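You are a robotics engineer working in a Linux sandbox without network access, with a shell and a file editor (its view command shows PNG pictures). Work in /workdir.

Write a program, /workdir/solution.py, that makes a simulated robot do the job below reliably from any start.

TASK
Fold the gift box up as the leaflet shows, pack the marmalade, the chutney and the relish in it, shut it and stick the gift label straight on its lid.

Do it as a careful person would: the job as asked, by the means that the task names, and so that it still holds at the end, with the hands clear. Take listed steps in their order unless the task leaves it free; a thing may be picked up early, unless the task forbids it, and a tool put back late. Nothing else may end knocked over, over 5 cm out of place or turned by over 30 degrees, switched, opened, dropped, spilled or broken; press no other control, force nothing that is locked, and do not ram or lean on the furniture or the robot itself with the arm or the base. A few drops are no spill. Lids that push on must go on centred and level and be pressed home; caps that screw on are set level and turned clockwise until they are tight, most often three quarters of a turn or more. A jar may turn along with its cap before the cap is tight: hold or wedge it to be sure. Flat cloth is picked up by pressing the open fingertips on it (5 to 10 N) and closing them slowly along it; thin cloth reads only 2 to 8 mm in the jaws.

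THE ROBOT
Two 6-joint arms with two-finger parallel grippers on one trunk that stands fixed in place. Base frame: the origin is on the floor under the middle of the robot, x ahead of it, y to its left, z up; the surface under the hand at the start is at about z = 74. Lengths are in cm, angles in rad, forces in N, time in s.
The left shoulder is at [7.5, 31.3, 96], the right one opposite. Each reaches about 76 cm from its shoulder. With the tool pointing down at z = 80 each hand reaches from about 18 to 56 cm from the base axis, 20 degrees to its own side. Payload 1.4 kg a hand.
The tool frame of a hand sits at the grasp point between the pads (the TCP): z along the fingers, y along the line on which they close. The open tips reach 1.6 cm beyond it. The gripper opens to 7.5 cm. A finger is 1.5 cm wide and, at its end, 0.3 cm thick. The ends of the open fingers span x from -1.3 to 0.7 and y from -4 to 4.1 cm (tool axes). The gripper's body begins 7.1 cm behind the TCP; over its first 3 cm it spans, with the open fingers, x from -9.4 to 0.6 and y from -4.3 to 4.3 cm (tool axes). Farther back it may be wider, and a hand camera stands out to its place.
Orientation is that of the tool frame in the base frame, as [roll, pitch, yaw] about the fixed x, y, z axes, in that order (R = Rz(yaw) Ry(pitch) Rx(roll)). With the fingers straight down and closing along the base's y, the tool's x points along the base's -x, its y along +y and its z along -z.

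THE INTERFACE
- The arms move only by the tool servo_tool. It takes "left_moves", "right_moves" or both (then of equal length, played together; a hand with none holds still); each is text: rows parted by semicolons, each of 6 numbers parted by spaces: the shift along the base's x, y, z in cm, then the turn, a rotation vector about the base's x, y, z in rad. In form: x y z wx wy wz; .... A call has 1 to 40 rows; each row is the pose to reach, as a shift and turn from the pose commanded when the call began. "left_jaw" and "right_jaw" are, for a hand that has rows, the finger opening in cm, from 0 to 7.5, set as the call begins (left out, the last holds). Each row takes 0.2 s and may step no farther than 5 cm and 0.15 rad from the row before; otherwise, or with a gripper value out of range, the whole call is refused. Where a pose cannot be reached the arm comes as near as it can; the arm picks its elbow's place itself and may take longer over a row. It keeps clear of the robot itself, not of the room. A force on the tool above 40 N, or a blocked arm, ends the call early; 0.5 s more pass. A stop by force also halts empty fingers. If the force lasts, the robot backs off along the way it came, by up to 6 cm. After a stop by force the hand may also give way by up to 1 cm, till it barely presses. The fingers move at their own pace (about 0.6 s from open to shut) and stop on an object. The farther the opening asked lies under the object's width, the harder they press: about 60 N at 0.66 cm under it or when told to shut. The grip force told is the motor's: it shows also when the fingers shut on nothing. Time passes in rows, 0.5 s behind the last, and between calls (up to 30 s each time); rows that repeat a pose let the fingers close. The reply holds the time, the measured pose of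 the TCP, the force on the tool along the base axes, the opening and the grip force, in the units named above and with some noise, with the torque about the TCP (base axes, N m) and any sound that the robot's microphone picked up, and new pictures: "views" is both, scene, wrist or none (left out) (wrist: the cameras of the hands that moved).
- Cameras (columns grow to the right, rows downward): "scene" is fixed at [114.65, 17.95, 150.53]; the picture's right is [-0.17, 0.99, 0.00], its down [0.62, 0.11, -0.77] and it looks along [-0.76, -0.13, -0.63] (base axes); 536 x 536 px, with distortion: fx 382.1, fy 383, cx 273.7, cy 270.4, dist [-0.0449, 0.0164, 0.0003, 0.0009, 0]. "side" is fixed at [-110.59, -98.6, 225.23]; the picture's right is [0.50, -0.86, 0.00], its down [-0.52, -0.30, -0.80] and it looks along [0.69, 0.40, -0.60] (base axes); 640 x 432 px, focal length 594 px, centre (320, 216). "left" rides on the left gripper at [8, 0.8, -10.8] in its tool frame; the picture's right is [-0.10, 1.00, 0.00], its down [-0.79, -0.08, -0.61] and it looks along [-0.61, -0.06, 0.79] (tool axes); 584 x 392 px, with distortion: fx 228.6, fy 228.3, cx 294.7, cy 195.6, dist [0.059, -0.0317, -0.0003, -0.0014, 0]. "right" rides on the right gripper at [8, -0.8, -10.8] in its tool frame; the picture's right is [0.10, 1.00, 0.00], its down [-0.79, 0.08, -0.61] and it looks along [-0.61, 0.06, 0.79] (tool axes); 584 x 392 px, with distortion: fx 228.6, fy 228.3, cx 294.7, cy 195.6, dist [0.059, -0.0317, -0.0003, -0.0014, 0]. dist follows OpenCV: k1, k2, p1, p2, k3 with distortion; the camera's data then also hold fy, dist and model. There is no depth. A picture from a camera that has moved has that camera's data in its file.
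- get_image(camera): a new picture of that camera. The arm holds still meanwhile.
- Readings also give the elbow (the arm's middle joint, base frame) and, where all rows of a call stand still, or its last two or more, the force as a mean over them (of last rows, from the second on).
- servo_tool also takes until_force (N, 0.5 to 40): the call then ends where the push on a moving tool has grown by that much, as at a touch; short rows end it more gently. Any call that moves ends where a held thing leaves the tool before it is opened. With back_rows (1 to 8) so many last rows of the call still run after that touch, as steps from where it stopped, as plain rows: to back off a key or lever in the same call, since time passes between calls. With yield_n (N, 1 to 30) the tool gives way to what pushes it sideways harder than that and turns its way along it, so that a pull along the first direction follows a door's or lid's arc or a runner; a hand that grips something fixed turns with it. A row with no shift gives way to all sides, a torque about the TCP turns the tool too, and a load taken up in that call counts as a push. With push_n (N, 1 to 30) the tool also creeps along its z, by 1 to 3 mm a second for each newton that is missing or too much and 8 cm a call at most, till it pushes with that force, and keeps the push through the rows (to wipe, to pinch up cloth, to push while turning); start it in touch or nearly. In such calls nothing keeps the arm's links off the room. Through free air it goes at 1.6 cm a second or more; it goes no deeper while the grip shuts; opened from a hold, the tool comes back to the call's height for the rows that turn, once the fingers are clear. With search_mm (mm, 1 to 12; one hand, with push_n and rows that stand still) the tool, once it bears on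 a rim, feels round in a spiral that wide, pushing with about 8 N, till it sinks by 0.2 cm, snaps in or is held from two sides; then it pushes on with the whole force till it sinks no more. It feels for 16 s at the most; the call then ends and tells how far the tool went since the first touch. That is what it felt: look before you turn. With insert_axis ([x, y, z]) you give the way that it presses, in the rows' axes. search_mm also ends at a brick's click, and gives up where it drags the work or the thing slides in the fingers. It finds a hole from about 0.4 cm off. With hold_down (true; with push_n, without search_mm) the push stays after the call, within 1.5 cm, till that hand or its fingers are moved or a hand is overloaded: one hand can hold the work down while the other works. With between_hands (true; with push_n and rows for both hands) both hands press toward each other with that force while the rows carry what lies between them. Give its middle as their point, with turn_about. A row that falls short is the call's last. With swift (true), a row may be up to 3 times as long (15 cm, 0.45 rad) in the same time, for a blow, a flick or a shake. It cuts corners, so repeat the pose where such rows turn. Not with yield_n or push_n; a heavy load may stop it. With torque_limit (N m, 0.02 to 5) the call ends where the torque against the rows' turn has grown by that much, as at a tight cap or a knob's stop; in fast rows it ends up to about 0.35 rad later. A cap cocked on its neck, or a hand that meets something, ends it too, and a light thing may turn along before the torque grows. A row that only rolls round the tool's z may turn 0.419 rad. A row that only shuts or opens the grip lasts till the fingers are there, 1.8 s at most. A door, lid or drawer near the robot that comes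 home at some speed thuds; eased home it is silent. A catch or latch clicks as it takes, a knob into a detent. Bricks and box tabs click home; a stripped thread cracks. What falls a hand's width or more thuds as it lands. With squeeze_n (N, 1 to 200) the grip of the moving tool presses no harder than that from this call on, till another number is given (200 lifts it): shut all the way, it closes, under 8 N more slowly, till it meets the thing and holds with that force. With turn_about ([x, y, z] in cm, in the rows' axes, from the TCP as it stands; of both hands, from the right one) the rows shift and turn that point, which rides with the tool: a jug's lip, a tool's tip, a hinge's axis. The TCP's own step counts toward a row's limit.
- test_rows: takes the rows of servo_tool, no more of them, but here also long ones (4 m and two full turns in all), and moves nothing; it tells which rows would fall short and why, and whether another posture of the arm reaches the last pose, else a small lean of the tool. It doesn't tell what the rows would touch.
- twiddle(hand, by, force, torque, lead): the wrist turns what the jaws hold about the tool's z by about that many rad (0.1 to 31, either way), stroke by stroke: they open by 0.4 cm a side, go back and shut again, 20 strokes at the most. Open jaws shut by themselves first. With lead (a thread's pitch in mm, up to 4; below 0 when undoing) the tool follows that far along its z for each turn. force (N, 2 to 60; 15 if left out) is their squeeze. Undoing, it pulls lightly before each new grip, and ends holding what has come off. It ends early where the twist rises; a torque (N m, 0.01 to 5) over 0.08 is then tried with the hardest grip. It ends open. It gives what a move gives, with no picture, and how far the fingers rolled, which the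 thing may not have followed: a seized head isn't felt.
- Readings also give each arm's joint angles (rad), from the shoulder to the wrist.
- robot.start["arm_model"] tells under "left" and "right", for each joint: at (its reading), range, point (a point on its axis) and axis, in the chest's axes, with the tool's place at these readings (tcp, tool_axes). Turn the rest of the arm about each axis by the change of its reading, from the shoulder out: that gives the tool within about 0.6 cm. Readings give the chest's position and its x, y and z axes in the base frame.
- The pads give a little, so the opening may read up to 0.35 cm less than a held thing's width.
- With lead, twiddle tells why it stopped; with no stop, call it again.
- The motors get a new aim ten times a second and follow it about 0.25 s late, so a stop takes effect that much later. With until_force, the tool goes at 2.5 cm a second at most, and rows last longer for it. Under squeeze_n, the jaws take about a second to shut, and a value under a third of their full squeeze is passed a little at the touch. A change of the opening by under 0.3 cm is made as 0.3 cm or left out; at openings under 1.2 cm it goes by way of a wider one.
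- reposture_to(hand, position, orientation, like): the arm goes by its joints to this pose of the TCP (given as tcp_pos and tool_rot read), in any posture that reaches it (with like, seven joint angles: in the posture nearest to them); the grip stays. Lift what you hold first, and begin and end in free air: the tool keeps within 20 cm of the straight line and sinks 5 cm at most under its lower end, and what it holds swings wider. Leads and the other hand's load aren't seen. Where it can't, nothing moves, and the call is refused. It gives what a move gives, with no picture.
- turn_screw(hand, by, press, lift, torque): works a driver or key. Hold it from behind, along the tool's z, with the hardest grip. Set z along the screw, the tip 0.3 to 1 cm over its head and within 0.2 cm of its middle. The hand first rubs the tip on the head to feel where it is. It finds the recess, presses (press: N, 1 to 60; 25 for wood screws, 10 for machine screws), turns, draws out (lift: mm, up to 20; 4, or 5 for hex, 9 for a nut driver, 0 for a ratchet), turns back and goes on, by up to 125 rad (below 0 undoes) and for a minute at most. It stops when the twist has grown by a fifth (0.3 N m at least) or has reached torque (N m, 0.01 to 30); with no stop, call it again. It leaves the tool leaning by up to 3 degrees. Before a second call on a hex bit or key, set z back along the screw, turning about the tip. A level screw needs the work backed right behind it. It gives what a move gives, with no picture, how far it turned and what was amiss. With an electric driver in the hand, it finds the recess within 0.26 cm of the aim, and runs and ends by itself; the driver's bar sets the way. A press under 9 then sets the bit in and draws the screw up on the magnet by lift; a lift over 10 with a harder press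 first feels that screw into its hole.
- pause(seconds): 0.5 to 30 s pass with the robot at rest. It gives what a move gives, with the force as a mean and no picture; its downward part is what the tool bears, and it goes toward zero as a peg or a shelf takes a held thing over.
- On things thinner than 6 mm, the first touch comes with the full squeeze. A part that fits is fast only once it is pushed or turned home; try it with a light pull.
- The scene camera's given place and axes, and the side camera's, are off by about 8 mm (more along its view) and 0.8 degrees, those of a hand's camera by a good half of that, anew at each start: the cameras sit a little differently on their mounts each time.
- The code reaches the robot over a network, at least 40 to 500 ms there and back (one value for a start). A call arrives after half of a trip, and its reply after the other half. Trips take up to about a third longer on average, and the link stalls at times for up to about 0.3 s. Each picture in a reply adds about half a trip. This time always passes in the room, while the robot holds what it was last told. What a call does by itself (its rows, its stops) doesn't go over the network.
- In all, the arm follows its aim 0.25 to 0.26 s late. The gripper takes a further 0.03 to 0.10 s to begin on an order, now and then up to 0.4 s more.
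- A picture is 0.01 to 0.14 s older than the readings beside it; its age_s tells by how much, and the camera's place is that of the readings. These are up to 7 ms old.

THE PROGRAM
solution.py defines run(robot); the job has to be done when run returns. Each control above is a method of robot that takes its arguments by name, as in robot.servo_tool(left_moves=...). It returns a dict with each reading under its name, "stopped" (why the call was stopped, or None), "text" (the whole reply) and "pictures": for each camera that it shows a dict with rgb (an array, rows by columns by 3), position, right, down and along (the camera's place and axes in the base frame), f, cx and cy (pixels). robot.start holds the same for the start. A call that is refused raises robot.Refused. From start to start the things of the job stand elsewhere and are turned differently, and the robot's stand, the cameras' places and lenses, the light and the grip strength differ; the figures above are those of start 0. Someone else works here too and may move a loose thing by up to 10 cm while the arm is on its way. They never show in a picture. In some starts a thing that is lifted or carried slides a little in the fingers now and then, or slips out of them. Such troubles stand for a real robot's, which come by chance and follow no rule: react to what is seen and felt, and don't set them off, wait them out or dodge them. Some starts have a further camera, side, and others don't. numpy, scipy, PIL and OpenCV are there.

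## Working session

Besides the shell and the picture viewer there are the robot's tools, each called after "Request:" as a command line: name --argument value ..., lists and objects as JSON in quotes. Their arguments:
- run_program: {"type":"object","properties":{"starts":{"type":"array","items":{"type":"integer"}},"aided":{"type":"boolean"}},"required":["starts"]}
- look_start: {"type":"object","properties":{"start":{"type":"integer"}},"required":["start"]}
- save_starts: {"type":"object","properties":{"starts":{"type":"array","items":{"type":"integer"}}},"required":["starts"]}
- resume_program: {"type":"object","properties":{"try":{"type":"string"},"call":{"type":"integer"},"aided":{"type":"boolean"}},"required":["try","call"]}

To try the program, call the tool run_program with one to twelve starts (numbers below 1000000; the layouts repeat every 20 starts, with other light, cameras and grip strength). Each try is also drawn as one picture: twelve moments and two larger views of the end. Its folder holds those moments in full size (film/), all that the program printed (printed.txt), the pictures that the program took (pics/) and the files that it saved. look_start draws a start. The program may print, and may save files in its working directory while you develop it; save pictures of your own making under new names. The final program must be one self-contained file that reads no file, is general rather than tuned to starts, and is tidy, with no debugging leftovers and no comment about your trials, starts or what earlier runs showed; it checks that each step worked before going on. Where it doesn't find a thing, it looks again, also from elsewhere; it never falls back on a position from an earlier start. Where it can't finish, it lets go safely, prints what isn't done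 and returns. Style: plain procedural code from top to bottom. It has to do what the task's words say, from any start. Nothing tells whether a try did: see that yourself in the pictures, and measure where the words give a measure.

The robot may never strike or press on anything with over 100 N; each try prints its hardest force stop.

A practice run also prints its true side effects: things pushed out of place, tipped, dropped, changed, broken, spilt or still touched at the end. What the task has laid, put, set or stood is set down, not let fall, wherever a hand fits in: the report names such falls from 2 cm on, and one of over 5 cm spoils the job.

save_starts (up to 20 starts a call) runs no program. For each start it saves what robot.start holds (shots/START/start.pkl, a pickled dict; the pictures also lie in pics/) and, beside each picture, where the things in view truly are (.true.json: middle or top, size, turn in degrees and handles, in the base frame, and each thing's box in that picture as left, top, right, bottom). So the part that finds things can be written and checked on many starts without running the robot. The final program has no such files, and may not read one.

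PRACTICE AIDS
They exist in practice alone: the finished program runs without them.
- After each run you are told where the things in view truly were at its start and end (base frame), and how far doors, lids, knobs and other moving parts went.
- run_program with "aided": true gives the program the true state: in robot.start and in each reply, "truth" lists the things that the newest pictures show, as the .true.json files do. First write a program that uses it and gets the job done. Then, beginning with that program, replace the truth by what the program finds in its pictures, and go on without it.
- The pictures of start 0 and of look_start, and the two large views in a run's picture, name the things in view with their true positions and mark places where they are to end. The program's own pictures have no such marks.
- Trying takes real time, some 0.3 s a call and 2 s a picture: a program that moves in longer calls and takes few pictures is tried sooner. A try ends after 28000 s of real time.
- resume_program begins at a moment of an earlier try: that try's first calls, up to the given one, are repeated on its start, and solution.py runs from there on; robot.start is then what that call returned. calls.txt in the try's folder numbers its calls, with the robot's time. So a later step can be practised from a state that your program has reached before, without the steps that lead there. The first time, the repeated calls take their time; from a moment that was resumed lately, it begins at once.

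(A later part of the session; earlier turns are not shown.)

Request:
run_program --starts '[138,136,122,123,121,125,126,128,129,130,132,134]'

```text
start 138: the program ran to its end; ended at 1590 s after 687 calls; force stops 0; side effects: none; picture: runs/121_start138/film.png
truly, at the start (base frame, cm): gift box middle [38.9, -18.4, 74.1], turned -80.0 degrees; marmalade middle [65.2, 6.9, 76.7], turned 83.0 degrees; gift box inside top [39.3, -18.4, 74.3], turned -80.0 degrees; chutney middle [57.1, 6.6, 76.7], turned 92.0 degrees; relish middle [48.9, 6.3, 76.7], turned 101.0 degrees; gift label middle [26.8, -61.5, 81.5], turned -101.0 degrees; gift box front wall middle [30.1, -19.9, 74.1], turned to 0.0 degrees (shut 90.0, open 0.0); gift box right front ear middle [32.3, -31.7, 74.1], turned to -0.0 degrees (shut 90.0, open 0.0); gift box right outer wall middle [41.1, -31.4, 74.1], turned to -0.0 degrees (shut 90.0, open 0.0); gift box right wall top middle [41.7, -34.9, 74.1], turned to 0.0 degrees (shut 90.0, open 0.0); gift box left front ear middle [28.2, -8.1, 74.1], turned to -0.0 degrees (shut 90.0, open 0.0); gift box back wall middle [47.7, -16.9, 74.1], turned to -0.0 degrees (shut 90.0, open 0.0); gift box right inner wall middle [42.3, -38.4, 74.1], turned to 0.0 degrees (shut 90.0, open 0.0); gift box left outer wall middle [36.7, -5.5, 74.1], turned to -0.0 degrees (shut 90.0, open 0.0); gift box right back ear middle [49.5, -28.8, 74.1], turned to 0.0 degrees (shut 90.0, open 0.0); gift box left wall top middle [36.1, -2.0, 74.1], turned to 0.0 degrees (shut 90.0, open 0.0)
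truly, at the end (base frame, cm): gift box middle [41.8, -6.1, 74.1], turned -62.0 degrees; gift label middle [43.1, -7.9, 80.6], turned -61.0 degrees; label feeder middle [30.8, -62.3, 77.7], turned -101.0 degrees; gift box right wall top middle [46.3, -14.5, 80.6], turned to 92.6 degrees (shut 90.0, open 0.0); gift box right outer wall middle [46.4, -14.8, 77.4], turned to 89.6 degrees (shut 90.0, open 0.0); gift box right inner wall middle [46.1, -14.2, 77.4], turned to 86.8 degrees (shut 90.0, open 0.0); gift box right lid wing middle [45.7, -13.2, 78.1], turned to 103.2 degrees (shut 90.0, open 0.0); gift box front wall middle [36.8, -8.8, 77.4], turned to 89.2 degrees (shut 90.0, open 0.0); gift box tuck flap middle [37.0, -8.7, 77.3], turned to 88.3 degrees (shut 90.0, open 0.0); gift box lid middle [41.8, -6.1, 80.4], turned to 91.3 degrees (shut 90.0, open 0.0); gift box left wall top middle [37.3, 2.3, 80.6], turned to 93.3 degrees (shut 90.0, open 0.0); gift box left outer wall middle [37.1, 2.6, 77.4], turned to 89.6 degrees (shut 90.0, open 0.0); gift box left inner wall middle [37.5, 1.9, 77.4], turned to 86.1 degrees (shut 90.0, open 0.0); gift box left lid wing middle [38.0, 1.1, 78.1], turned to 103.2 degrees (shut 90.0, open 0.0); gift box back wall middle [46.7, -3.5, 77.4], turned to 91.1 degrees (shut 90.0, open 0.0)
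truly, parts that move: gift box front wall turns from 90 (shut) to 0 (open) degrees: 0 at the start, 0 to 135.8 on the way, 89.2 at the end; gift box right front ear turns from 90 (shut) to 0 (open) degrees: -0 at the start, -2.2 to 168.8 on the way, 89.5 at the end; gift box right outer wall turns from 90 (shut) to 0 (open) degrees: -0 at the start, -0.1 to 90.4 on the way, 89.6 at the end; gift box right wall top turns from 90 (shut) to 0 (open) degrees: 0 at the start, -3.4 to 96.1 on the way, 92.6 at the end; gift box left front ear turns from 90 (shut) to 0 (open) degrees: -0 at the start, -2.2 to 157.2 on the way, 89.5 at the end; gift box back wall turns from 90 (shut) to 0 (open) degrees: -0 at the start, -0 to 114.5 on the way, 91.1 at the end; gift box right inner wall turns from 90 (shut) to 0 (open) degrees: 0 at the start, 0 to 104.1 on the way, 86.8 at the end; gift box left outer wall turns from 90 (shut) to 0 (open) degrees: -0 at the start, -0.3 to 90.5 on the way, 89.6 at the end
real 4273 cpu 199 jobs 30

start 136: the program ran to its end; ended at 1344 s after 681 calls; force stops 0; side effects: none; picture: runs/121_start136/film.png
truly, at the start (base frame, cm): gift box middle [26.5, -10.5, 74.1], turned -57.0 degrees; marmalade middle [30.4, 32.7, 76.7], turned -153.0 degrees; gift box inside top [26.8, -10.3, 74.3], turned -57.0 degrees; chutney middle [35.3, 26.1, 76.7], turned -144.0 degrees; relish middle [40.2, 19.5, 76.7], turned -135.0 degrees; gift label middle [25.3, -48.1, 81.5], turned -62.0 degrees; gift box right outer wall middle [33.6, -21.5, 74.1], turned to -0.0 degrees (shut 90.0, open 0.0); gift box back wall middle [34.0, -5.6, 74.1], turned to -0.0 degrees (shut 90.0, open 0.0); gift box right back ear middle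 [40.4, -15.8, 74.1], turned to 0.0 degrees (shut 90.0, open 0.0); gift box front wall middle [19.1, -15.3, 74.1], turned to 0.0 degrees (shut 90.0, open 0.0); gift box right wall top middle [35.6, -24.5, 74.1], turned to 0.0 degrees (shut 90.0, open 0.0); gift box right front ear middle [25.7, -25.3, 74.1], turned to -0.0 degrees (shut 90.0, open 0.0); gift box right inner wall middle [37.5, -27.4, 74.1], turned to 0.0 degrees (shut 90.0, open 0.0); gift box left lid wing middle [35.2, 8.4, 74.1], turned to 0.0 degrees (shut 90.0, open 0.0); gift box lid middle [41.3, -0.9, 74.1], turned to -0.0 degrees (shut 90.0, open 0.0); gift box left back ear middle [27.3, 4.3, 74.1], turned to 0.0 degrees (shut 90.0, open 0.0)
truly, at the end (base frame, cm): gift box middle [40.4, -0.6, 74.1], turned -84.0 degrees; gift label middle [41.2, -3.2, 80.6], turned -85.0 degrees; label feeder middle [28.9, -46.2, 77.7], turned -62.0 degrees; jar tray middle [35.3, 26.1, 74.6], turned -144.0 degrees; gift box left wall top middle [39.4, 8.9, 80.7], turned to 88.4 degrees (shut 90.0, open 0.0); gift box right wall top middle [41.4, -10.0, 80.7], turned to 88.9 degrees (shut 90.0, open 0.0); gift box left outer wall middle [39.4, 9.2, 77.4], turned to 89.6 degrees (shut 90.0, open 0.0); gift box right outer wall middle [41.4, -10.4, 77.4], turned to 89.6 degrees (shut 90.0, open 0.0); gift box left inner wall middle [39.4, 8.5, 77.5], turned to 91.0 degrees (shut 90.0, open 0.0); gift box right inner wall middle [41.4, -9.6, 77.5], turned to 90.5 degrees (shut 90.0, open 0.0); gift box right lid wing middle [41.4, -8.7, 78.1], turned to 103.1 degrees (shut 90.0, open 0.0); gift box left lid wing middle [39.7, 7.6, 78.1], turned to 103.1 degrees (shut 90.0, open 0.0); gift box front wall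 middle [34.7, -1.1, 77.4], turned to 89.2 degrees (shut 90.0, open 0.0); gift box tuck flap middle [35.0, -1.1, 77.3], turned to 88.3 degrees (shut 90.0, open 0.0); gift box lid middle [40.4, -0.6, 80.4], turned to 91.3 degrees (shut 90.0, open 0.0)
truly, parts that move: gift box right outer wall turns from 90 (shut) to 0 (open) degrees: -0 at the start, -0.8 to 90.6 on the way, 89.6 at the end; gift box back wall turns from 90 (shut) to 0 (open) degrees: -0 at the start, -0 to 91.2 on the way, 91.1 at the end; gift box right back ear turns from 90 (shut) to 0 (open) degrees: 0 at the start, -6.2 to 160.2 on the way, 89.5 at the end; gift box front wall turns from 90 (shut) to 0 (open) degrees: 0 at the start, 0 to 137 on the way, 89.2 at the end; gift box right wall top turns from 90 (shut) to 0 (open) degrees: 0 at the start, -0.6 to 94.2 on the way, 88.9 at the end; gift box right front ear turns from 90 (shut) to 0 (open) degrees: -0 at the start, -4.2 to 165.2 on the way, 89.5 at the end; gift box right inner wall turns from 90 (shut) to 0 (open) degrees: 0 at the start, -0.1 to 126.8 on the way, 90.5 at the end; gift box left lid wing turns from 90 (shut) to 0 (open) degrees: 0 at the start, 0 to 172 on the way, 103.1 at the end
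real 3706 cpu 174 jobs 28

start 122: the program ran to its end; ended at 1525 s after 727 calls; force stops 1, the hardest at 44 N; side effects: none; picture: runs/121_start122/film.png
truly, at the start (base frame, cm): gift box middle [25.9, -12.7, 74.1], turned -66.0 degrees; marmalade middle [29.7, 15.3, 76.7], turned -39.0 degrees; gift box inside top [26.3, -12.6, 74.3], turned -66.0 degrees; chutney middle [33.9, 22.4, 76.7], turned -30.0 degrees; relish middle [38.0, 29.5, 76.7], turned -21.0 degrees; gift label middle [35.0, -54.4, 81.5], turned -122.0 degrees; gift box right back ear middle [38.8, -20.2, 74.1], turned to 0.0 degrees (shut 90.0, open 0.0); gift box right outer wall middle [31.2, -24.7, 74.1], turned to -0.0 degrees (shut 90.0, open 0.0); gift box back wall middle [34.1, -9.1, 74.1], turned to -0.0 degrees (shut 90.0, open 0.0); gift box right wall top middle [32.7, -28.0, 74.1], turned to 0.0 degrees (shut 90.0, open 0.0); gift box right lid wing middle [46.6, -15.8, 74.1], turned to 0.0 degrees (shut 90.0, open 0.0); gift box right inner wall middle [34.1, -31.2, 74.1], turned to 0.0 degrees (shut 90.0, open 0.0); gift box lid middle [42.1, -5.6, 74.1], turned to -0.0 degrees (shut 90.0, open 0.0); gift box right front ear middle [22.7, -27.2, 74.1], turned to -0.0 degrees (shut 90.0, open 0.0); gift box front wall middle [17.8, -16.3, 74.1], turned to 0.0 degrees (shut 90.0, open 0.0); gift box left back ear middle [29.1, 1.8, 74.1], turned to 0.0 degrees (shut 90.0, open 0.0)
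truly, at the end (base frame, cm): gift box middle [43.0, -2.6, 74.1], turned -83.0 degrees; gift label middle [43.3, -4.8, 80.6], turned -83.0 degrees; jar tray middle [33.9, 22.4, 74.6], turned -30.0 degrees; label feeder middle [38.4, -56.5, 77.7], turned -122.0 degrees; gift box right wall top middle [44.2, -12.0, 80.7], turned to 89.3 degrees (shut 90.0, open 0.0); gift box right outer wall middle [44.3, -12.3, 77.4], turned to 89.6 degrees (shut 90.0, open 0.0); gift box right inner wall middle [44.2, -11.6, 77.5], turned to 90.1 degrees (shut 90.0, open 0.0); gift box right lid wing middle [44.2, -10.7, 78.1], turned to 102.5 degrees (shut 90.0, open 0.0); gift box left wall top middle [41.7, 6.9, 80.7], turned to 89.7 degrees (shut 90.0, open 0.0); gift box left outer wall middle [41.7, 7.2, 77.4], turned to 89.6 degrees (shut 90.0, open 0.0); gift box left inner wall middle [41.8, 6.5, 77.5], turned to 89.6 degrees (shut 90.0, open 0.0); gift box left lid wing middle [42.0, 5.5, 78.1], turned to 103.2 degrees (shut 90.0, open 0.0); gift box front wall middle [37.3, -3.3, 77.4], turned to 89.2 degrees (shut 90.0, open 0.0); gift box tuck flap middle [37.6, -3.3, 77.3], turned to 88.3 degrees (shut 90.0, open 0.0); gift box lid middle [43.0, -2.5, 80.4], turned to 91.3 degrees (shut 90.0, open 0.0)
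truly, parts that move: gift box right back ear turns from 90 (shut) to 0 (open) degrees: 0 at the start, -1.5 to 165.3 on the way, 89.5 at the end; gift box right outer wall turns from 90 (shut) to 0 (open) degrees: -0 at the start, -0.1 to 90.4 on the way, 89.6 at the end; gift box back wall turns from 90 (shut) to 0 (open) degrees: -0 at the start, -0.1 to 91.2 on the way, 91.1 at the end; gift box right wall top turns from 90 (shut) to 0 (open) degrees: 0 at the start, -1.1 to 94.2 on the way, 89.3 at the end; gift box right lid wing turns from 90 (shut) to 0 (open) degrees: 0 at the start, -0.1 to 172 on the way, 102.5 at the end; gift box right inner wall turns from 90 (shut) to 0 (open) degrees: 0 at the start, 0 to 120.8 on the way, 90.1 at the end; gift box lid turns from 90 (shut) to 0 (open) degrees: -0 at the start, -49.2 to 91.5 on the way, 91.3 at the end; gift box right front ear turns from 90 (shut) to 0 (open) degrees: -0 at the start, -8.3 to 161.8 on the way, 89.5 at the end
real 4154 cpu 178 jobs 33

start 123: the program ran to its end; ended at 1581 s after 853 calls; force stops 1, the hardest at 40 N; side effects: none; picture: runs/121_start123/film.png
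truly, at the start (base frame, cm): gift box middle [27.3, -7.9, 74.1], turned -98.0 degrees; marmalade middle [38.8, 25.6, 76.7], turned 95.0 degrees; gift box inside top [27.7, -8.0, 74.3], turned -98.0 degrees; chutney middle [30.8, 23.6, 76.7], turned 104.0 degrees; relish middle [22.8, 21.6, 76.7], turned 113.0 degrees; gift label middle [49.4, -38.7, 81.5], turned -60.0 degrees; gift box back wall middle [36.1, -9.1, 74.1], turned to -0.0 degrees (shut 90.0, open 0.0); gift box right back ear middle [34.4, -21.0, 74.1], turned to 0.0 degrees (shut 90.0, open 0.0); gift box left inner wall middle [29.9, 12.1, 74.1], turned to 0.0 degrees (shut 90.0, open 0.0); gift box right outer wall middle [25.6, -20.9, 74.1], turned to -0.0 degrees (shut 90.0, open 0.0); gift box left wall top middle [29.5, 8.6, 74.1], turned to 0.0 degrees (shut 90.0, open 0.0); gift box left outer wall middle [29.0, 5.1, 74.1], turned to -0.0 degrees (shut 90.0, open 0.0); gift box right wall top middle [25.1, -24.5, 74.1], turned to 0.0 degrees (shut 90.0, open 0.0); jar tray middle [30.8, 23.6, 74.6], turned 104.0 degrees; gift box lid middle [44.8, -10.2, 74.1], turned to -0.0 degrees (shut 90.0, open 0.0); gift box front wall middle [18.5, -6.8, 74.1], turned to 0.0 degrees (shut 90.0, open 0.0)
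truly, at the end (base frame, cm): gift box middle [39.1, -1.4, 74.1], turned -92.0 degrees; marmalade middle [40.3, -6.1, 76.4], turned 32.0 degrees; chutney middle [37.8, -1.5, 76.4], turned -20.0 degrees; relish middle [41.1, 3.7, 76.4], turned -101.0 degrees; gift label middle [49.4, -38.7, 81.5], turned -60.0 degrees; gift box right lid wing middle [38.4, -9.5, 82.0], turned to 103.1 degrees (shut 90.0, open 0.0); gift box tuck flap middle [32.8, -1.1, 86.6], turned to 46.3 degrees (shut 90.0, open 0.0); gift box left lid wing middle [39.1, 6.8, 82.0], turned to 103.1 degrees (shut 90.0, open 0.0); gift box right wall top middle [38.7, -10.9, 80.6], turned to 90.7 degrees (shut 90.0, open 0.0); gift box lid middle [40.1, -1.4, 83.9], turned to 52.8 degrees (shut 90.0, open 0.0); gift box left wall top middle [39.5, 8.1, 80.7], turned to 90.0 degrees (shut 90.0, open 0.0); gift box right outer wall middle [38.6, -11.2, 77.4], turned to 89.6 degrees (shut 90.0, open 0.0); gift box left outer wall middle [39.5, 8.5, 77.4], turned to 89.6 degrees (shut 90.0, open 0.0); gift box front wall middle [33.4, -1.2, 77.4], turned to 90.6 degrees (shut 90.0, open 0.0); gift box back wall middle [44.6, -1.6, 77.4], turned to 91.2 degrees (shut 90.0, open 0.0); jar tray middle [30.8, 23.8, 74.6], turned 105.0 degrees
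truly, parts that move: gift box back wall turns from 90 (shut) to 0 (open) degrees: -0 at the start, -0 to 91.2 on the way, 91.2 at the end; gift box right back ear turns from 90 (shut) to 0 (open) degrees: 0 at the start, -1.3 to 159.6 on the way, 89.5 at the end; gift box left inner wall turns from 90 (shut) to 0 (open) degrees: 0 at the start, 0 to 107.8 on the way, 89.4 at the end; gift box right outer wall turns from 90 (shut) to 0 (open) degrees: -0 at the start, -0 to 90.5 on the way, 89.6 at the end; gift box left wall top turns from 90 (shut) to 0 (open) degrees: 0 at the start, -0.4 to 99.1 on the way, 90 at the end; gift box left outer wall turns from 90 (shut) to 0 (open) degrees: -0 at the start, -0.1 to 90.5 on the way, 89.6 at the end; gift box right wall top turns from 90 (shut) to 0 (open) degrees: 0 at the start, -0.5 to 95.7 on the way, 90.7 at the end; gift box lid turns from 90 (shut) to 0 (open) degrees: -0 at the start, -40.8 to 86.3 on the way, 52.8 at the end
GAVE UP  ['shut_lid l ', 'TROUBLE the box has been moved']
real 4309 cpu 249 jobs 44

start 121: the program ran to its end; ended at 1379 s after 685 calls; force stops 1, the hardest at 55 N; side effects: none; picture: runs/121_start121/film.png
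truly, at the start (base frame, cm): gift box middle [32.5, -15.8, 74.1], turned -75.0 degrees; marmalade middle [46.8, 33.6, 76.7], turned 122.0 degrees; gift box inside top [32.9, -15.7, 74.3], turned -75.0 degrees; chutney middle [40.6, 28.2, 76.7], turned 131.0 degrees; relish middle [34.5, 22.8, 76.7], turned 140.0 degrees; gift label middle [42.4, -45.7, 81.5], turned -121.0 degrees; gift box left inner wall middle [27.4, 3.8, 74.1], turned to 0.0 degrees (shut 90.0, open 0.0); gift box left wall top middle [28.3, 0.4, 74.1], turned to 0.0 degrees (shut 90.0, open 0.0); gift box left outer wall middle [29.2, -3.1, 74.1], turned to -0.0 degrees (shut 90.0, open 0.0); gift box left back ear middle [38.0, -1.9, 74.1], turned to 0.0 degrees (shut 90.0, open 0.0); gift box front wall middle [24.0, -18.0, 74.1], turned to 0.0 degrees (shut 90.0, open 0.0); gift box back wall middle [41.2, -13.5, 74.1], turned to -0.0 degrees (shut 90.0, open 0.0); gift box left lid wing middle [46.8, -0.6, 74.1], turned to 0.0 degrees (shut 90.0, open 0.0); gift box left front ear middle [21.0, -6.4, 74.1], turned to -0.0 degrees (shut 90.0, open 0.0); jar tray middle [40.6, 28.2, 74.6], turned 131.0 degrees; gift box right outer wall middle [35.9, -28.5, 74.1], turned to -0.0 degrees (shut 90.0, open 0.0)
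truly, at the end (base frame, cm): gift label middle [39.5, -2.8, 80.6], turned -85.0 degrees; label feeder middle [45.9, -47.8, 77.7], turned -121.0 degrees; jar tray middle [40.6, 28.2, 74.6], turned 131.0 degrees; gift box left wall top middle [38.3, 9.1, 80.7], turned to 81.3 degrees (shut 90.0, open 0.0); gift box right wall top middle [40.8, -9.8, 80.6], turned to 91.9 degrees (shut 90.0, open 0.0); gift box left outer wall middle [38.3, 9.4, 77.4], turned to 89.6 degrees (shut 90.0, open 0.0); gift box right outer wall middle [40.9, -10.1, 77.4], turned to 89.6 degrees (shut 90.0, open 0.0); gift box left inner wall middle [38.4, 8.7, 77.6], turned to 98.0 degrees (shut 90.0, open 0.0); gift box right inner wall middle [40.8, -9.4, 77.4], turned to 87.5 degrees (shut 90.0, open 0.0); gift box right lid wing middle [40.8, -8.4, 78.1], turned to 102.9 degrees (shut 90.0, open 0.0); gift box left lid wing middle [38.6, 7.7, 78.1], turned to 103.2 degrees (shut 90.0, open 0.0); gift box front wall middle [33.9, -1.1, 77.4], turned to 89.2 degrees (shut 90.0, open 0.0); gift box tuck flap middle [34.2, -1.1, 77.3], turned to 88.3 degrees (shut 90.0, open 0.0); gift box lid middle [39.6, -0.3, 80.4], turned to 91.3 degrees (shut 90.0, open 0.0)
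truly, parts that move: gift box left inner wall turns from 90 (shut) to 0 (open) degrees: 0 at the start, -0.1 to 104.8 on the way, 98 at the end; gift box left wall top turns from 90 (shut) to 0 (open) degrees: 0 at the start, -0.5 to 98.9 on the way, 81.3 at the end; gift box left outer wall turns from 90 (shut) to 0 (open) degrees: -0 at the start, -0.1 to 90.4 on the way, 89.6 at the end; gift box left back ear turns from 90 (shut) to 0 (open) degrees: 0 at the start, -1.3 to 147 on the way, 89.5 at the end; gift box front wall turns from 90 (shut) to 0 (open) degrees: 0 at the start, 0 to 137.9 on the way, 89.2 at the end; gift box back wall turns from 90 (shut) to 0 (open) degrees: -0 at the start, -0.1 to 91.4 on the way, 91.1 at the end; gift box left lid wing turns from 90 (shut) to 0 (open) degrees: 0 at the start, 0 to 172 on the way, 103.2 at the end; gift box left front ear turns from 90 (shut) to 0 (open) degrees: -0 at the start, -5.4 to 172 on the way, 89.5 at the end
real 3828 cpu 166 jobs 33

start 125: the program ran to its end; ended at 1272 s after 583 calls; force stops 0; side effects: none; picture: runs/121_start125/film.png
truly, at the start (base frame, cm): gift box middle [33.8, 8.0, 74.1], turned -66.0 degrees; marmalade middle [29.2, 40.1, 76.7], turned -57.0 degrees; gift box inside top [34.2, 8.2, 74.3], turned -66.0 degrees; chutney middle [35.3, 45.5, 76.7], turned -48.0 degrees; relish middle [41.5, 51.0, 76.7], turned -39.0 degrees; gift label middle [45.9, -34.0, 81.5], turned -78.0 degrees; gift box front wall middle [25.7, 4.4, 74.1], turned to 0.0 degrees (shut 90.0, open 0.0); gift box right front ear middle [30.7, -6.5, 74.1], turned to -0.0 degrees (shut 90.0, open 0.0); gift box left front ear middle [20.9, 15.4, 74.1], turned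 to -0.0 degrees (shut 90.0, open 0.0); gift box right outer wall middle [39.2, -3.9, 74.1], turned to -0.0 degrees (shut 90.0, open 0.0); gift box left outer wall middle [28.5, 20.0, 74.1], turned to -0.0 degrees (shut 90.0, open 0.0); gift box back wall middle [42.0, 11.7, 74.1], turned to -0.0 degrees (shut 90.0, open 0.0); gift box right wall top middle [40.6, -7.2, 74.1], turned to 0.0 degrees (shut 90.0, open 0.0); gift box left wall top middle [27.0, 23.3, 74.1], turned to 0.0 degrees (shut 90.0, open 0.0); gift box right back ear middle [46.7, 0.7, 74.1], turned to 0.0 degrees (shut 90.0, open 0.0); gift box left back ear middle [36.9, 22.6, 74.1], turned to 0.0 degrees (shut 90.0, open 0.0)
truly, at the end (base frame, cm): gift label middle [39.2, -2.3, 80.6], turned -87.0 degrees; jar tray middle [35.3, 45.5, 74.6], turned -48.0 degrees; label feeder middle [49.8, -33.2, 77.7], turned -78.0 degrees; gift box left wall top middle [38.4, 9.7, 80.7], turned to 90.3 degrees (shut 90.0, open 0.0); gift box right wall top middle [39.4, -9.3, 80.6], turned to 92.1 degrees (shut 90.0, open 0.0); gift box left outer wall middle [38.4, 10.0, 77.4], turned to 89.6 degrees (shut 90.0, open 0.0); gift box right outer wall middle [39.5, -9.7, 77.4], turned to 89.6 degrees (shut 90.0, open 0.0); gift box left inner wall middle [38.4, 9.3, 77.5], turned to 89.1 degrees (shut 90.0, open 0.0); gift box right inner wall middle [39.4, -9.0, 77.4], turned to 87.2 degrees (shut 90.0, open 0.0); gift box left lid wing middle [38.6, 8.3, 78.1], turned to 103.2 degrees (shut 90.0, open 0.0); gift box right lid wing middle [39.5, -8.0, 78.1], turned to 103.2 degrees (shut 90.0, open 0.0); gift box lid middle [38.9, 0.2, 80.4], turned to 91.3 degrees (shut 90.0, open 0.0); gift box front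 wall middle [33.2, -0.2, 77.4], turned to 89.2 degrees (shut 90.0, open 0.0); gift box tuck flap middle [33.5, -0.1, 77.3], turned to 88.3 degrees (shut 90.0, open 0.0)
truly, parts that move: gift box front wall turns from 90 (shut) to 0 (open) degrees: 0 at the start, 0 to 138.4 on the way, 89.2 at the end; gift box right front ear turns from 90 (shut) to 0 (open) degrees: -0 at the start, -6.7 to 168 on the way, 89.5 at the end; gift box left front ear turns from 90 (shut) to 0 (open) degrees: -0 at the start, -6.7 to 159.5 on the way, 89.5 at the end; gift box right outer wall turns from 90 (shut) to 0 (open) degrees: -0 at the start, -0.1 to 90.4 on the way, 89.6 at the end; gift box left outer wall turns from 90 (shut) to 0 (open) degrees: -0 at the start, -0.1 to 90.4 on the way, 89.6 at the end; gift box back wall turns from 90 (shut) to 0 (open) degrees: -0 at the start, -0 to 92.4 on the way, 91.1 at the end; gift box right wall top turns from 90 (shut) to 0 (open) degrees: 0 at the start, -1.3 to 99.4 on the way, 92.1 at the end; gift box left wall top turns from 90 (shut) to 0 (open) degrees: 0 at the start, -0.5 to 94.2 on the way, 90.3 at the end
real 3435 cpu 164 jobs 23

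start 126: the program ran to its end; ended at 1554 s after 756 calls; force stops 1, the hardest at 40 N; side effects: none; picture: runs/121_start126/film.png
truly, at the start (base frame, cm): gift box middle [41.3, -3.1, 74.1], turned -89.0 degrees; marmalade middle [39.5, 31.5, 76.7], turned -92.0 degrees; gift box inside top [41.7, -3.1, 74.3], turned -89.0 degrees; chutney middle [47.7, 32.5, 76.7], turned -83.0 degrees; relish middle [55.8, 33.4, 76.7], turned -74.0 degrees; gift label middle [53.3, -37.6, 81.5], turned -80.0 degrees; gift box left inner wall middle [40.9, 17.1, 74.1], turned to 0.0 degrees (shut 90.0, open 0.0); gift box right front ear middle [32.8, -15.3, 74.1], turned to -0.0 degrees (shut 90.0, open 0.0); gift box left wall top middle [41.0, 13.6, 74.1], turned to 0.0 degrees (shut 90.0, open 0.0); gift box front wall middle [32.4, -3.3, 74.1], turned to 0.0 degrees (shut 90.0, open 0.0); jar tray middle [47.7, 32.5, 74.6], turned -83.0 degrees; gift box right outer wall middle [41.6, -16.2, 74.1], turned to -0.0 degrees (shut 90.0, open 0.0); gift box left outer wall middle [41.0, 10.0, 74.1], turned to -0.0 degrees (shut 90.0, open 0.0); gift box left front ear middle [32.3, 8.7, 74.1], turned to -0.0 degrees (shut 90.0, open 0.0); gift box right wall top middle [41.7, -19.8, 74.1], turned to 0.0 degrees (shut 90.0, open 0.0); gift box right inner wall middle [41.8, -23.3, 74.1], turned to 0.0 degrees (shut 90.0, open 0.0)
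truly, at the end (base frame, cm): gift box middle [38.4, -5.7, 74.1], turned -77.0 degrees; marmalade middle [41.5, -10.0, 76.4], turned -143.0 degrees; chutney middle [37.2, -5.9, 76.4], turned 153.0 degrees; relish middle [39.6, -0.3, 76.4], turned -79.0 degrees; gift label middle [53.3, -37.6, 81.5], turned -80.0 degrees; gift box tuck flap middle [33.2, -6.9, 87.5], turned to 52.5 degrees (shut 90.0, open 0.0); gift box left lid wing middle [36.6, 2.2, 82.6], turned to 103.3 degrees (shut 90.0, open 0.0); gift box right lid wing middle [40.2, -13.7, 82.6], turned to 103.3 degrees (shut 90.0, open 0.0); gift box left wall top middle [36.3, 3.6, 80.7], turned to 85.7 degrees (shut 90.0, open 0.0); gift box lid middle [40.0, -5.4, 84.3], turned to 48.0 degrees (shut 90.0, open 0.0); gift box right wall top middle [40.6, -15.0, 80.6], turned to 91.9 degrees (shut 90.0, open 0.0); gift box left inner wall middle [36.4, 3.2, 77.5], turned to 93.6 degrees (shut 90.0, open 0.0); gift box left outer wall middle [36.3, 3.9, 77.4], turned to 89.6 degrees (shut 90.0, open 0.0); gift box right outer wall middle [40.6, -15.3, 77.4], turned to 89.6 degrees (shut 90.0, open 0.0); gift box front wall middle [33.0, -7.0, 77.4], turned to 90.3 degrees (shut 90.0, open 0.0); gift box back wall middle [44.0, -4.5, 77.4], turned to 90.0 degrees (shut 90.0, open 0.0)
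truly, parts that move: gift box left inner wall turns from 90 (shut) to 0 (open) degrees: 0 at the start, 0 to 110.1 on the way, 93.6 at the end; gift box right front ear turns from 90 (shut) to 0 (open) degrees: -0 at the start, -6.4 to 166 on the way, 89.5 at the end; gift box left wall top turns from 90 (shut) to 0 (open) degrees: 0 at the start, -0.5 to 89.2 on the way, 85.7 at the end; gift box front wall turns from 90 (shut) to 0 (open) degrees: 0 at the start, 0 to 138.3 on the way, 90.3 at the end; gift box right outer wall turns from 90 (shut) to 0 (open) degrees: -0 at the start, -0 to 90.5 on the way, 89.6 at the end; gift box left outer wall turns from 90 (shut) to 0 (open) degrees: -0 at the start, -0 to 90.4 on the way, 89.6 at the end; gift box left front ear turns from 90 (shut) to 0 (open) degrees: -0 at the start, -6.4 to 160.6 on the way, 89.5 at the end; gift box right wall top turns from 90 (shut) to 0 (open) degrees: 0 at the start, -0.6 to 96.3 on the way, 91.9 at the end
GAVE UP  ['shut_lid l ', 'crease_flaps l ']
real 4248 cpu 245 jobs 39

start 128: the program ran to its end; ended at 1680 s after 733 calls; force stops 0; side effects: none; picture: runs/121_start128/film.png
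truly, at the start (base frame, cm): gift box middle [41.0, -6.3, 74.1], turned -76.0 degrees; marmalade middle [48.7, 29.9, 76.7], turned -128.0 degrees; gift box inside top [41.3, -6.2, 74.3], turned -76.0 degrees; chutney middle [55.9, 26.0, 76.7], turned -119.0 degrees; relish middle [63.1, 22.1, 76.7], turned -110.0 degrees; gift label middle [54.8, -47.5, 81.5], turned -60.0 degrees; gift box right front ear middle [35.4, -20.1, 74.1], turned to -0.0 degrees (shut 90.0, open 0.0); gift box right outer wall middle [44.2, -19.0, 74.1], turned to -0.0 degrees (shut 90.0, open 0.0); gift box front wall middle [32.4, -8.5, 74.1], turned to 0.0 degrees (shut 90.0, open 0.0); gift box right wall top middle [45.1, -22.5, 74.1], turned to 0.0 degrees (shut 90.0, open 0.0); gift box right inner wall middle [45.9, -25.9, 74.1], turned to 0.0 degrees (shut 90.0, open 0.0); gift box right back ear middle [52.4, -15.8, 74.1], turned to 0.0 degrees (shut 90.0, open 0.0); gift box back wall middle [49.6, -4.1, 74.1], turned to -0.0 degrees (shut 90.0, open 0.0); gift box left front ear middle [29.5, 3.2, 74.1], turned to -0.0 degrees (shut 90.0, open 0.0); gift box left outer wall middle [37.7, 6.4, 74.1], turned to -0.0 degrees (shut 90.0, open 0.0); gift box right lid wing middle [60.8, -12.8, 74.1], turned to 0.0 degrees (shut 90.0, open 0.0)
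truly, at the end (base frame, cm): gift label middle [44.2, -0.8, 80.6], turned -75.0 degrees; gift box left wall top middle [41.2, 10.9, 80.7], turned to 87.9 degrees (shut 90.0, open 0.0); label feeder middle [58.3, -45.5, 77.7], turned -60.0 degrees; gift box left outer wall middle [41.1, 11.2, 77.4], turned to 89.6 degrees (shut 90.0, open 0.0); gift box left inner wall middle [41.3, 10.5, 77.5], turned to 91.5 degrees (shut 90.0, open 0.0); gift box left lid wing middle [41.6, 9.6, 78.1], turned to 103.0 degrees (shut 90.0, open 0.0); jar tray middle [55.9, 26.0, 74.6], turned -119.0 degrees; gift box right wall top middle [45.6, -7.6, 80.6], turned to 91.7 degrees (shut 90.0, open 0.0); gift box right outer wall middle [45.7, -8.0, 77.4], turned to 89.6 degrees (shut 90.0, open 0.0); gift box right inner wall middle [45.5, -7.3, 77.4], turned to 87.6 degrees (shut 90.0, open 0.0); gift box right lid wing middle [45.4, -6.3, 78.1], turned to 103.0 degrees (shut 90.0, open 0.0); gift box lid middle [43.4, 1.6, 80.4], turned to 91.2 degrees (shut 90.0, open 0.0); gift box front wall middle [37.9, 0.3, 77.4], turned to 89.2 degrees (shut 90.0, open 0.0); gift box tuck flap middle [38.2, 0.4, 77.3], turned to 88.4 degrees (shut 90.0, open 0.0); gift box back wall middle [48.8, 2.9, 77.4], turned to 91.2 degrees (shut 90.0, open 0.0)
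truly, parts that move: gift box right front ear turns from 90 (shut) to 0 (open) degrees: -0 at the start, -5 to 159.5 on the way, 89.5 at the end; gift box right outer wall turns from 90 (shut) to 0 (open) degrees: -0 at the start, -0.2 to 90.4 on the way, 89.6 at the end; gift box front wall turns from 90 (shut) to 0 (open) degrees: 0 at the start, 0 to 137.5 on the way, 89.2 at the end; gift box right wall top turns from 90 (shut) to 0 (open) degrees: 0 at the start, -0.5 to 95.3 on the way, 91.7 at the end; gift box right inner wall turns from 90 (shut) to 0 (open) degrees: 0 at the start, -0.1 to 108.1 on the way, 87.6 at the end; gift box right back ear turns from 90 (shut) to 0 (open) degrees: 0 at the start, -1.3 to 157.3 on the way, 89.5 at the end; gift box back wall turns from 90 (shut) to 0 (open) degrees: -0 at the start, -0 to 92.4 on the way, 91.2 at the end; gift box left front ear turns from 90 (shut) to 0 (open) degrees: -0 at the start, -5 to 161.1 on the way, 89.5 at the end
real 4357 cpu 195 jobs 31

start 129: the program ran to its end; ended at 989 s after 400 calls; force stops 0; side effects: none; picture: runs/121_start129/film.png
truly, at the start (base frame, cm): gift box middle [35.3, 2.1, 74.1], turned -79.0 degrees; marmalade middle [43.5, 27.5, 76.7], turned 24.0 degrees; gift box inside top [35.7, 2.2, 74.3], turned -79.0 degrees; chutney middle [39.0, 34.4, 76.7], turned 33.0 degrees; relish middle [34.5, 41.2, 76.7], turned 42.0 degrees; gift label middle [41.8, -32.0, 81.5], turned -110.0 degrees; gift box front wall middle [26.6, 0.3, 74.1], turned to 0.0 degrees (shut 90.0, open 0.0); gift box right front ear middle [29.1, -11.4, 74.1], turned to -0.0 degrees (shut 90.0, open 0.0); gift box right outer wall middle [37.9, -10.8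, 74.1], turned to -0.0 degrees (shut 90.0, open 0.0); jar tray middle [39.0, 34.4, 74.6], turned 33.0 degrees; gift box left inner wall middle [31.3, 21.9, 74.1], turned to 0.0 degrees (shut 90.0, open 0.0); gift box right wall top middle [38.6, -14.3, 74.1], turned to 0.0 degrees (shut 90.0, open 0.0); gift box left wall top middle [32.0, 18.4, 74.1], turned to 0.0 degrees (shut 90.0, open 0.0); gift box left front ear middle [24.3, 12.1, 74.1], turned to -0.0 degrees (shut 90.0, open 0.0); gift box right inner wall middle [39.3, -17.7, 74.1], turned to 0.0 degrees (shut 90.0, open 0.0); gift box left outer wall middle [32.7, 14.9, 74.1], turned to -0.0 degrees (shut 90.0, open 0.0)
truly, at the end (base frame, cm): gift box middle [35.0, 13.5, 74.1], turned -66.0 degrees; marmalade middle [43.5, 27.5, 76.7], turned 24.0 degrees; gift box inside top [35.3, 13.7, 74.3], turned -66.0 degrees; chutney middle [39.0, 34.4, 76.7], turned 33.0 degrees; relish middle [34.5, 41.2, 76.7], turned 42.0 degrees; gift label middle [41.8, -32.0, 81.5], turned -110.0 degrees; gift box left lid wing middle [38.9, 27.5, 85.3], turned to 0.3 degrees (shut 90.0, open 0.0); gift box left inner wall middle [26.7, 31.9, 74.8], turned to 11.0 degrees (shut 90.0, open 0.0); jar tray middle [39.0, 34.4, 74.6], turned 33.0 degrees; gift box left back ear middle [34.4, 23.5, 77.6], turned to 94.2 degrees (shut 90.0, open 0.0); gift box left wall top middle [28.1, 28.7, 74.2], turned to -1.3 degrees (shut 90.0, open 0.0); label feeder middle [45.6, -33.4, 77.7], turned -110.0 degrees; gift box tuck flap middle [47.4, 19.2, 92.5], turned to -2.3 degrees (shut 90.0, open 0.0); gift box left front ear middle [27.8, 20.8, 77.6], turned to 88.3 degrees (shut 90.0, open 0.0); gift box left outer wall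 middle [29.6, 25.5, 74.2], turned to 0.7 degrees (shut 90.0, open 0.0); gift box lid middle [43.5, 17.4, 85.3], turned to -23.0 degrees (shut 90.0, open 0.0)
truly, parts that move: gift box front wall turns from 90 (shut) to 0 (open) degrees: 0 at the start, 0 to 139.4 on the way, 82 at the end; gift box right front ear turns from 90 (shut) to 0 (open) degrees: -0 at the start, -8.9 to 168.2 on the way, 89.8 at the end; gift box right outer wall turns from 90 (shut) to 0 (open) degrees: -0 at the start, -0.1 to 90.4 on the way, 89.8 at the end; gift box left inner wall turns from 90 (shut) to 0 (open) degrees: 0 at the start, 0 to 38.7 on the way, 11 at the end; gift box right wall top turns from 90 (shut) to 0 (open) degrees: 0 at the start, -0.5 to 78.6 on the way, 70.2 at the end; gift box left wall top turns from 90 (shut) to 0 (open) degrees: 0 at the start, -2.7 to 0.6 on the way, -1.3 at the end; gift box left front ear turns from 90 (shut) to 0 (open) degrees: -0 at the start, -8.9 to 166.2 on the way, 88.3 at the end; gift box right inner wall turns from 90 (shut) to 0 (open) degrees: 0 at the start, 0 to 121.3 on the way, 108.8 at the end
Not done: folding the box, packing the jars, shutting the box, sticking the label on straight (there is no room on the table to go on).
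real 2638 cpu 357 jobs 16

start 130: the program ran to its end; ended at 1503 s after 692 calls; force stops 2, the hardest at 51 N; side effects: none; picture: runs/121_start130/film.png
truly, at the start (base frame, cm): gift box middle [34.4, 3.9, 74.1], turned -72.0 degrees; marmalade middle [50.6, 46.6, 76.7], turned 146.0 degrees; gift box inside top [34.8, 4.0, 74.3], turned -72.0 degrees; chutney middle [47.1, 39.2, 76.7], turned 155.0 degrees; relish middle [43.6, 31.7, 76.7], turned 164.0 degrees; gift label middle [45.6, -42.9, 81.5], turned -49.0 degrees; gift box front wall middle [25.9, 1.1, 74.1], turned to 0.0 degrees (shut 90.0, open 0.0); gift box right front ear middle [29.7, -10.3, 74.1], turned to -0.0 degrees (shut 90.0, open 0.0); gift box right outer wall middle [38.4, -8.6, 74.1], turned to -0.0 degrees (shut 90.0, open 0.0); gift box right wall top middle [39.5, -12.0, 74.1], turned to 0.0 degrees (shut 90.0, open 0.0); gift box left front ear middle [22.4, 12.6, 74.1], turned to -0.0 degrees (shut 90.0, open 0.0); gift box right inner wall middle [40.6, -15.4, 74.1], turned to 0.0 degrees (shut 90.0, open 0.0); gift box back wall middle [42.9, 6.6, 74.1], turned to -0.0 degrees (shut 90.0, open 0.0); gift box right back ear middle [46.4, -4.9, 74.1], turned to 0.0 degrees (shut 90.0, open 0.0); gift box left outer wall middle [30.4, 16.3, 74.1], turned to -0.0 degrees (shut 90.0, open 0.0); gift box left wall top middle [29.3, 19.7, 74.1], turned to 0.0 degrees (shut 90.0, open 0.0)
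truly, at the end (base frame, cm): gift box middle [43.1, -3.5, 74.1], turned -86.0 degrees; gift label middle [43.2, -6.2, 80.6], turned -85.0 degrees; label feeder middle [48.6, -40.2, 77.7], turned -49.0 degrees; jar tray middle [47.1, 39.1, 74.6], turned 155.0 degrees; gift box right wall top middle [43.8, -13.0, 80.7], turned to 83.1 degrees (shut 90.0, open 0.0); gift box right outer wall middle [43.8, -13.3, 77.4], turned to 89.6 degrees (shut 90.0, open 0.0); gift box right inner wall middle [43.7, -12.6, 77.5], turned to 96.2 degrees (shut 90.0, open 0.0); gift box left wall top middle [42.4, 6.0, 80.7], turned to 89.2 degrees (shut 90.0, open 0.0); gift box left outer wall middle [42.4, 6.3, 77.4], turned to 89.6 degrees (shut 90.0, open 0.0); gift box left inner wall middle [42.4, 5.6, 77.5], turned to 90.2 degrees (shut 90.0, open 0.0); gift box front wall middle [37.4, -3.9, 77.4], turned to 89.3 degrees (shut 90.0, open 0.0); gift box tuck flap middle [37.7, -3.9, 77.3], turned to 88.2 degrees (shut 90.0, open 0.0); gift box lid middle [43.1, -3.5, 80.4], turned to 91.3 degrees (shut 90.0, open 0.0); gift box left lid wing middle [42.6, 4.7, 78.1], turned to 103.2 degrees (shut 90.0, open 0.0); gift box back wall middle [48.7, -3.1, 77.4], turned to 91.1 degrees (shut 90.0, open 0.0)
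truly, parts that move: gift box front wall turns from 90 (shut) to 0 (open) degrees: 0 at the start, 0 to 137.2 on the way, 89.3 at the end; gift box right front ear turns from 90 (shut) to 0 (open) degrees: -0 at the start, -4.6 to 161.9 on the way, 89.5 at the end; gift box right outer wall turns from 90 (shut) to 0 (open) degrees: -0 at the start, -0 to 90.4 on the way, 89.6 at the end; gift box right wall top turns from 90 (shut) to 0 (open) degrees: 0 at the start, -0.4 to 99.3 on the way, 83.1 at the end; gift box left front ear turns from 90 (shut) to 0 (open) degrees: -0 at the start, -4.6 to 161.7 on the way, 89.5 at the end; gift box right inner wall turns from 90 (shut) to 0 (open) degrees: 0 at the start, 0 to 106.8 on the way, 96.2 at the end; gift box back wall turns from 90 (shut) to 0 (open) degrees: -0 at the start, -0 to 92.4 on the way, 91.1 at the end; gift box right back ear turns from 90 (shut) to 0 (open) degrees: 0 at the start, -1.3 to 159.5 on the way, 89.5 at the end
real 4105 cpu 176 jobs 30

start 132: the program ran to its end; ended at 1632 s after 801 calls; force stops 0; side effects: none; picture: runs/121_start132/film.png
truly, at the start (base frame, cm): gift box middle [24.7, 4.0, 74.1], turned -110.0 degrees; marmalade middle [47.4, 36.9, 76.7], turned 74.0 degrees; gift box inside top [25.1, 3.8, 74.3], turned -110.0 degrees; chutney middle [39.3, 37.9, 76.7], turned 83.0 degrees; relish middle [31.2, 38.9, 76.7], turned 92.0 degrees; gift label middle [45.4, -35.0, 81.5], turned -40.0 degrees; gift box back wall middle [33.1, 0.9, 74.1], turned to -0.0 degrees (shut 90.0, open 0.0); gift box right outer wall middle [20.2, -8.4, 74.1], turned to -0.0 degrees (shut 90.0, open 0.0); gift box right back ear middle [28.9, -10.3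, 74.1], turned to 0.0 degrees (shut 90.0, open 0.0); gift box front wall middle [16.4, 7.0, 74.1], turned to 0.0 degrees (shut 90.0, open 0.0); gift box right wall top middle [19.0, -11.7, 74.1], turned to -0.0 degrees (shut 90.0, open 0.0); gift box right front ear middle [12.4, -4.3, 74.1], turned to -0.0 degrees (shut 90.0, open 0.0); gift box lid middle [41.3, -2.1, 74.1], turned to -0.0 degrees (shut 90.0, open 0.0); gift box left back ear middle [37.1, 12.2, 74.1], turned to 0.0 degrees (shut 90.0, open 0.0); gift box right lid wing middle [37.5, -12.5, 74.1], turned to 0.0 degrees (shut 90.0, open 0.0); gift box left outer wall middle [29.2, 16.3, 74.1], turned to -0.0 degrees (shut 90.0, open 0.0)
truly, at the end (base frame, cm): gift label middle [40.4, -3.2, 80.6], turned -85.0 degrees; jar tray middle [39.3, 37.9, 74.6], turned 83.0 degrees; label feeder middle [48.0, -31.9, 77.7], turned -40.0 degrees; gift box right wall top middle [40.8, -10.4, 80.7], turned to 88.4 degrees (shut 90.0, open 0.0); gift box left wall top middle [39.0, 8.6, 80.6], turned to 90.6 degrees (shut 90.0, open 0.0); gift box right outer wall middle [40.8, -10.7, 77.4], turned to 89.6 degrees (shut 90.0, open 0.0); gift box right inner wall middle [40.8, -10.0, 77.5], turned to 90.9 degrees (shut 90.0, open 0.0); gift box right lid wing middle [40.8, -9.0, 78.1], turned to 103.2 degrees (shut 90.0, open 0.0); gift box left outer wall middle [38.9, 8.9, 77.4], turned to 89.6 degrees (shut 90.0, open 0.0); gift box left inner wall middle [39.0, 8.2, 77.4], turned to 88.8 degrees (shut 90.0, open 0.0); gift box left lid wing middle [39.2, 7.2, 78.1], turned to 103.2 degrees (shut 90.0, open 0.0); gift box front wall middle [34.2, -1.5, 77.4], turned to 89.3 degrees (shut 90.0, open 0.0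); gift box lid middle [39.9, -0.9, 80.4], turned to 91.3 degrees (shut 90.0, open 0.0); gift box tuck flap middle [34.5, -1.4, 77.3], turned to 88.3 degrees (shut 90.0, open 0.0)
truly, parts that move: gift box back wall turns from 90 (shut) to 0 (open) degrees: -0 at the start, -0 to 91.8 on the way, 91.1 at the end; gift box right outer wall turns from 90 (shut) to 0 (open) degrees: -0 at the start, -0.8 to 90.4 on the way, 89.6 at the end; gift box right back ear turns from 90 (shut) to 0 (open) degrees: 0 at the start, -7.5 to 153.7 on the way, 89.5 at the end; gift box front wall turns from 90 (shut) to 0 (open) degrees: 0 at the start, 0 to 139.2 on the way, 89.3 at the end; gift box right wall top turns from 90 (shut) to 0 (open) degrees: -0 at the start, -0.6 to 92.5 on the way, 88.4 at the end; gift box right front ear turns from 90 (shut) to 0 (open) degrees: -0 at the start, -8.2 to 169.4 on the way, 89.5 at the end; gift box lid turns from 90 (shut) to 0 (open) degrees: -0 at the start, -49.2 to 91.3 on the way, 91.3 at the end; gift box left back ear turns from 90 (shut) to 0 (open) degrees: 0 at the start, -1.1 to 159.9 on the way, 89.5 at the end
real 4711 cpu 190 jobs 33

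start 134: the program ran to its end; ended at 1350 s after 640 calls; force stops 0; side effects: none; picture: runs/121_start134/film.png
truly, at the start (base frame, cm): gift box middle [30.4, -12.1, 74.1], turned -81.0 degrees; marmalade middle [30.3, 23.7, 76.7], turned -45.0 degrees; gift box inside top [30.8, -12.0, 74.3], turned -81.0 degrees; chutney middle [35.1, 30.3, 76.7], turned -36.0 degrees; relish middle [39.9, 37.0, 76.7], turned -27.0 degrees; gift label middle [41.0, -46.2, 81.5], turned -101.0 degrees; jar tray middle [35.1, 30.3, 74.6], turned -36.0 degrees; gift box left inner wall middle [27.1, 7.9, 74.1], turned to 0.0 degrees (shut 90.0, open 0.0); gift box front wall middle [21.6, -13.5, 74.1], turned to 0.0 degrees (shut 90.0, open 0.0); gift box left wall top middle [27.6, 4.4, 74.1], turned to 0.0 degrees (shut 90.0, open 0.0); gift box left back ear middle [37.0, 1.2, 74.1], turned to 0.0 degrees (shut 90.0, open 0.0); gift box left front ear middle [19.8, -1.7, 74.1], turned to -0.0 degrees (shut 90.0, open 0.0); gift box left outer wall middle [28.2, 0.9, 74.1], turned to -0.0 degrees (shut 90.0, open 0.0); gift box back wall middle [39.2, -10.6, 74.1], turned to -0.0 degrees (shut 90.0, open 0.0); gift box right front ear middle [23.7, -25.3, 74.1], turned to -0.0 degrees (shut 90.0, open 0.0); gift box left lid wing middle [46.0, 1.8, 74.1], turned to 0.0 degrees (shut 90.0, open 0.0)
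truly, at the end (base frame, cm): gift label middle [39.9, 4.3, 80.6], turned -90.0 degrees; jar tray middle [35.1, 30.3, 74.6], turned -36.0 degrees; label feeder middle [44.9, -46.9, 77.7], turned -101.0 degrees; gift box left wall top middle [39.1, 16.0, 80.7], turned to 90.2 degrees (shut 90.0, open 0.0); gift box left outer wall middle [39.1, 16.4, 77.4], turned to 89.6 degrees (shut 90.0, open 0.0); gift box left inner wall middle [39.1, 15.6, 77.5], turned to 89.2 degrees (shut 90.0, open 0.0); gift box left lid wing middle [39.2, 14.7, 78.1], turned to 103.2 degrees (shut 90.0, open 0.0); gift box lid middle [39.1, 6.5, 80.4], turned to 91.3 degrees (shut 90.0, open 0.0); gift box front wall middle [33.4, 6.5, 77.4], turned to 89.2 degrees (shut 90.0, open 0.0); gift box tuck flap middle [33.7, 6.5, 77.3], turned to 88.3 degrees (shut 90.0, open 0.0); gift box right wall top middle [39.1, -3.0, 80.6], turned to 92.3 degrees (shut 90.0, open 0.0); gift box back wall middle [44.7, 6.5, 77.4], turned to 91.1 degrees (shut 90.0, open 0.0); gift box right outer wall middle [39.1, -3.3, 77.4], turned to 89.6 degrees (shut 90.0, open 0.0); gift box right inner wall middle [39.1, -2.6, 77.4], turned to 87.1 degrees (shut 90.0, open 0.0); gift box right lid wing middle [39.2, -1.6, 78.1], turned to 103.2 degrees (shut 90.0, open 0.0)
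truly, parts that move: gift box left inner wall turns from 90 (shut) to 0 (open) degrees: 0 at the start, 0 to 106 on the way, 89.2 at the end; gift box front wall turns from 90 (shut) to 0 (open) degrees: 0 at the start, 0 to 138.5 on the way, 89.2 at the end; gift box left wall top turns from 90 (shut) to 0 (open) degrees: 0 at the start, -0.5 to 96.6 on the way, 90.2 at the end; gift box left back ear turns from 90 (shut) to 0 (open) degrees: 0 at the start, -1.3 to 156 on the way, 89.5 at the end; gift box left front ear turns from 90 (shut) to 0 (open) degrees: -0 at the start, -6.4 to 168.7 on the way, 89.5 at the end; gift box left outer wall turns from 90 (shut) to 0 (open) degrees: -0 at the start, -0.1 to 90.6 on the way, 89.6 at the end; gift box back wall turns from 90 (shut) to 0 (open) degrees: -0 at the start, -0 to 91.2 on the way, 91.1 at the end; gift box right front ear turns from 90 (shut) to 0 (open) degrees: -0 at the start, -6.4 to 163.1 on the way, 89.5 at the end
real 3610 cpu 172 jobs 27
```

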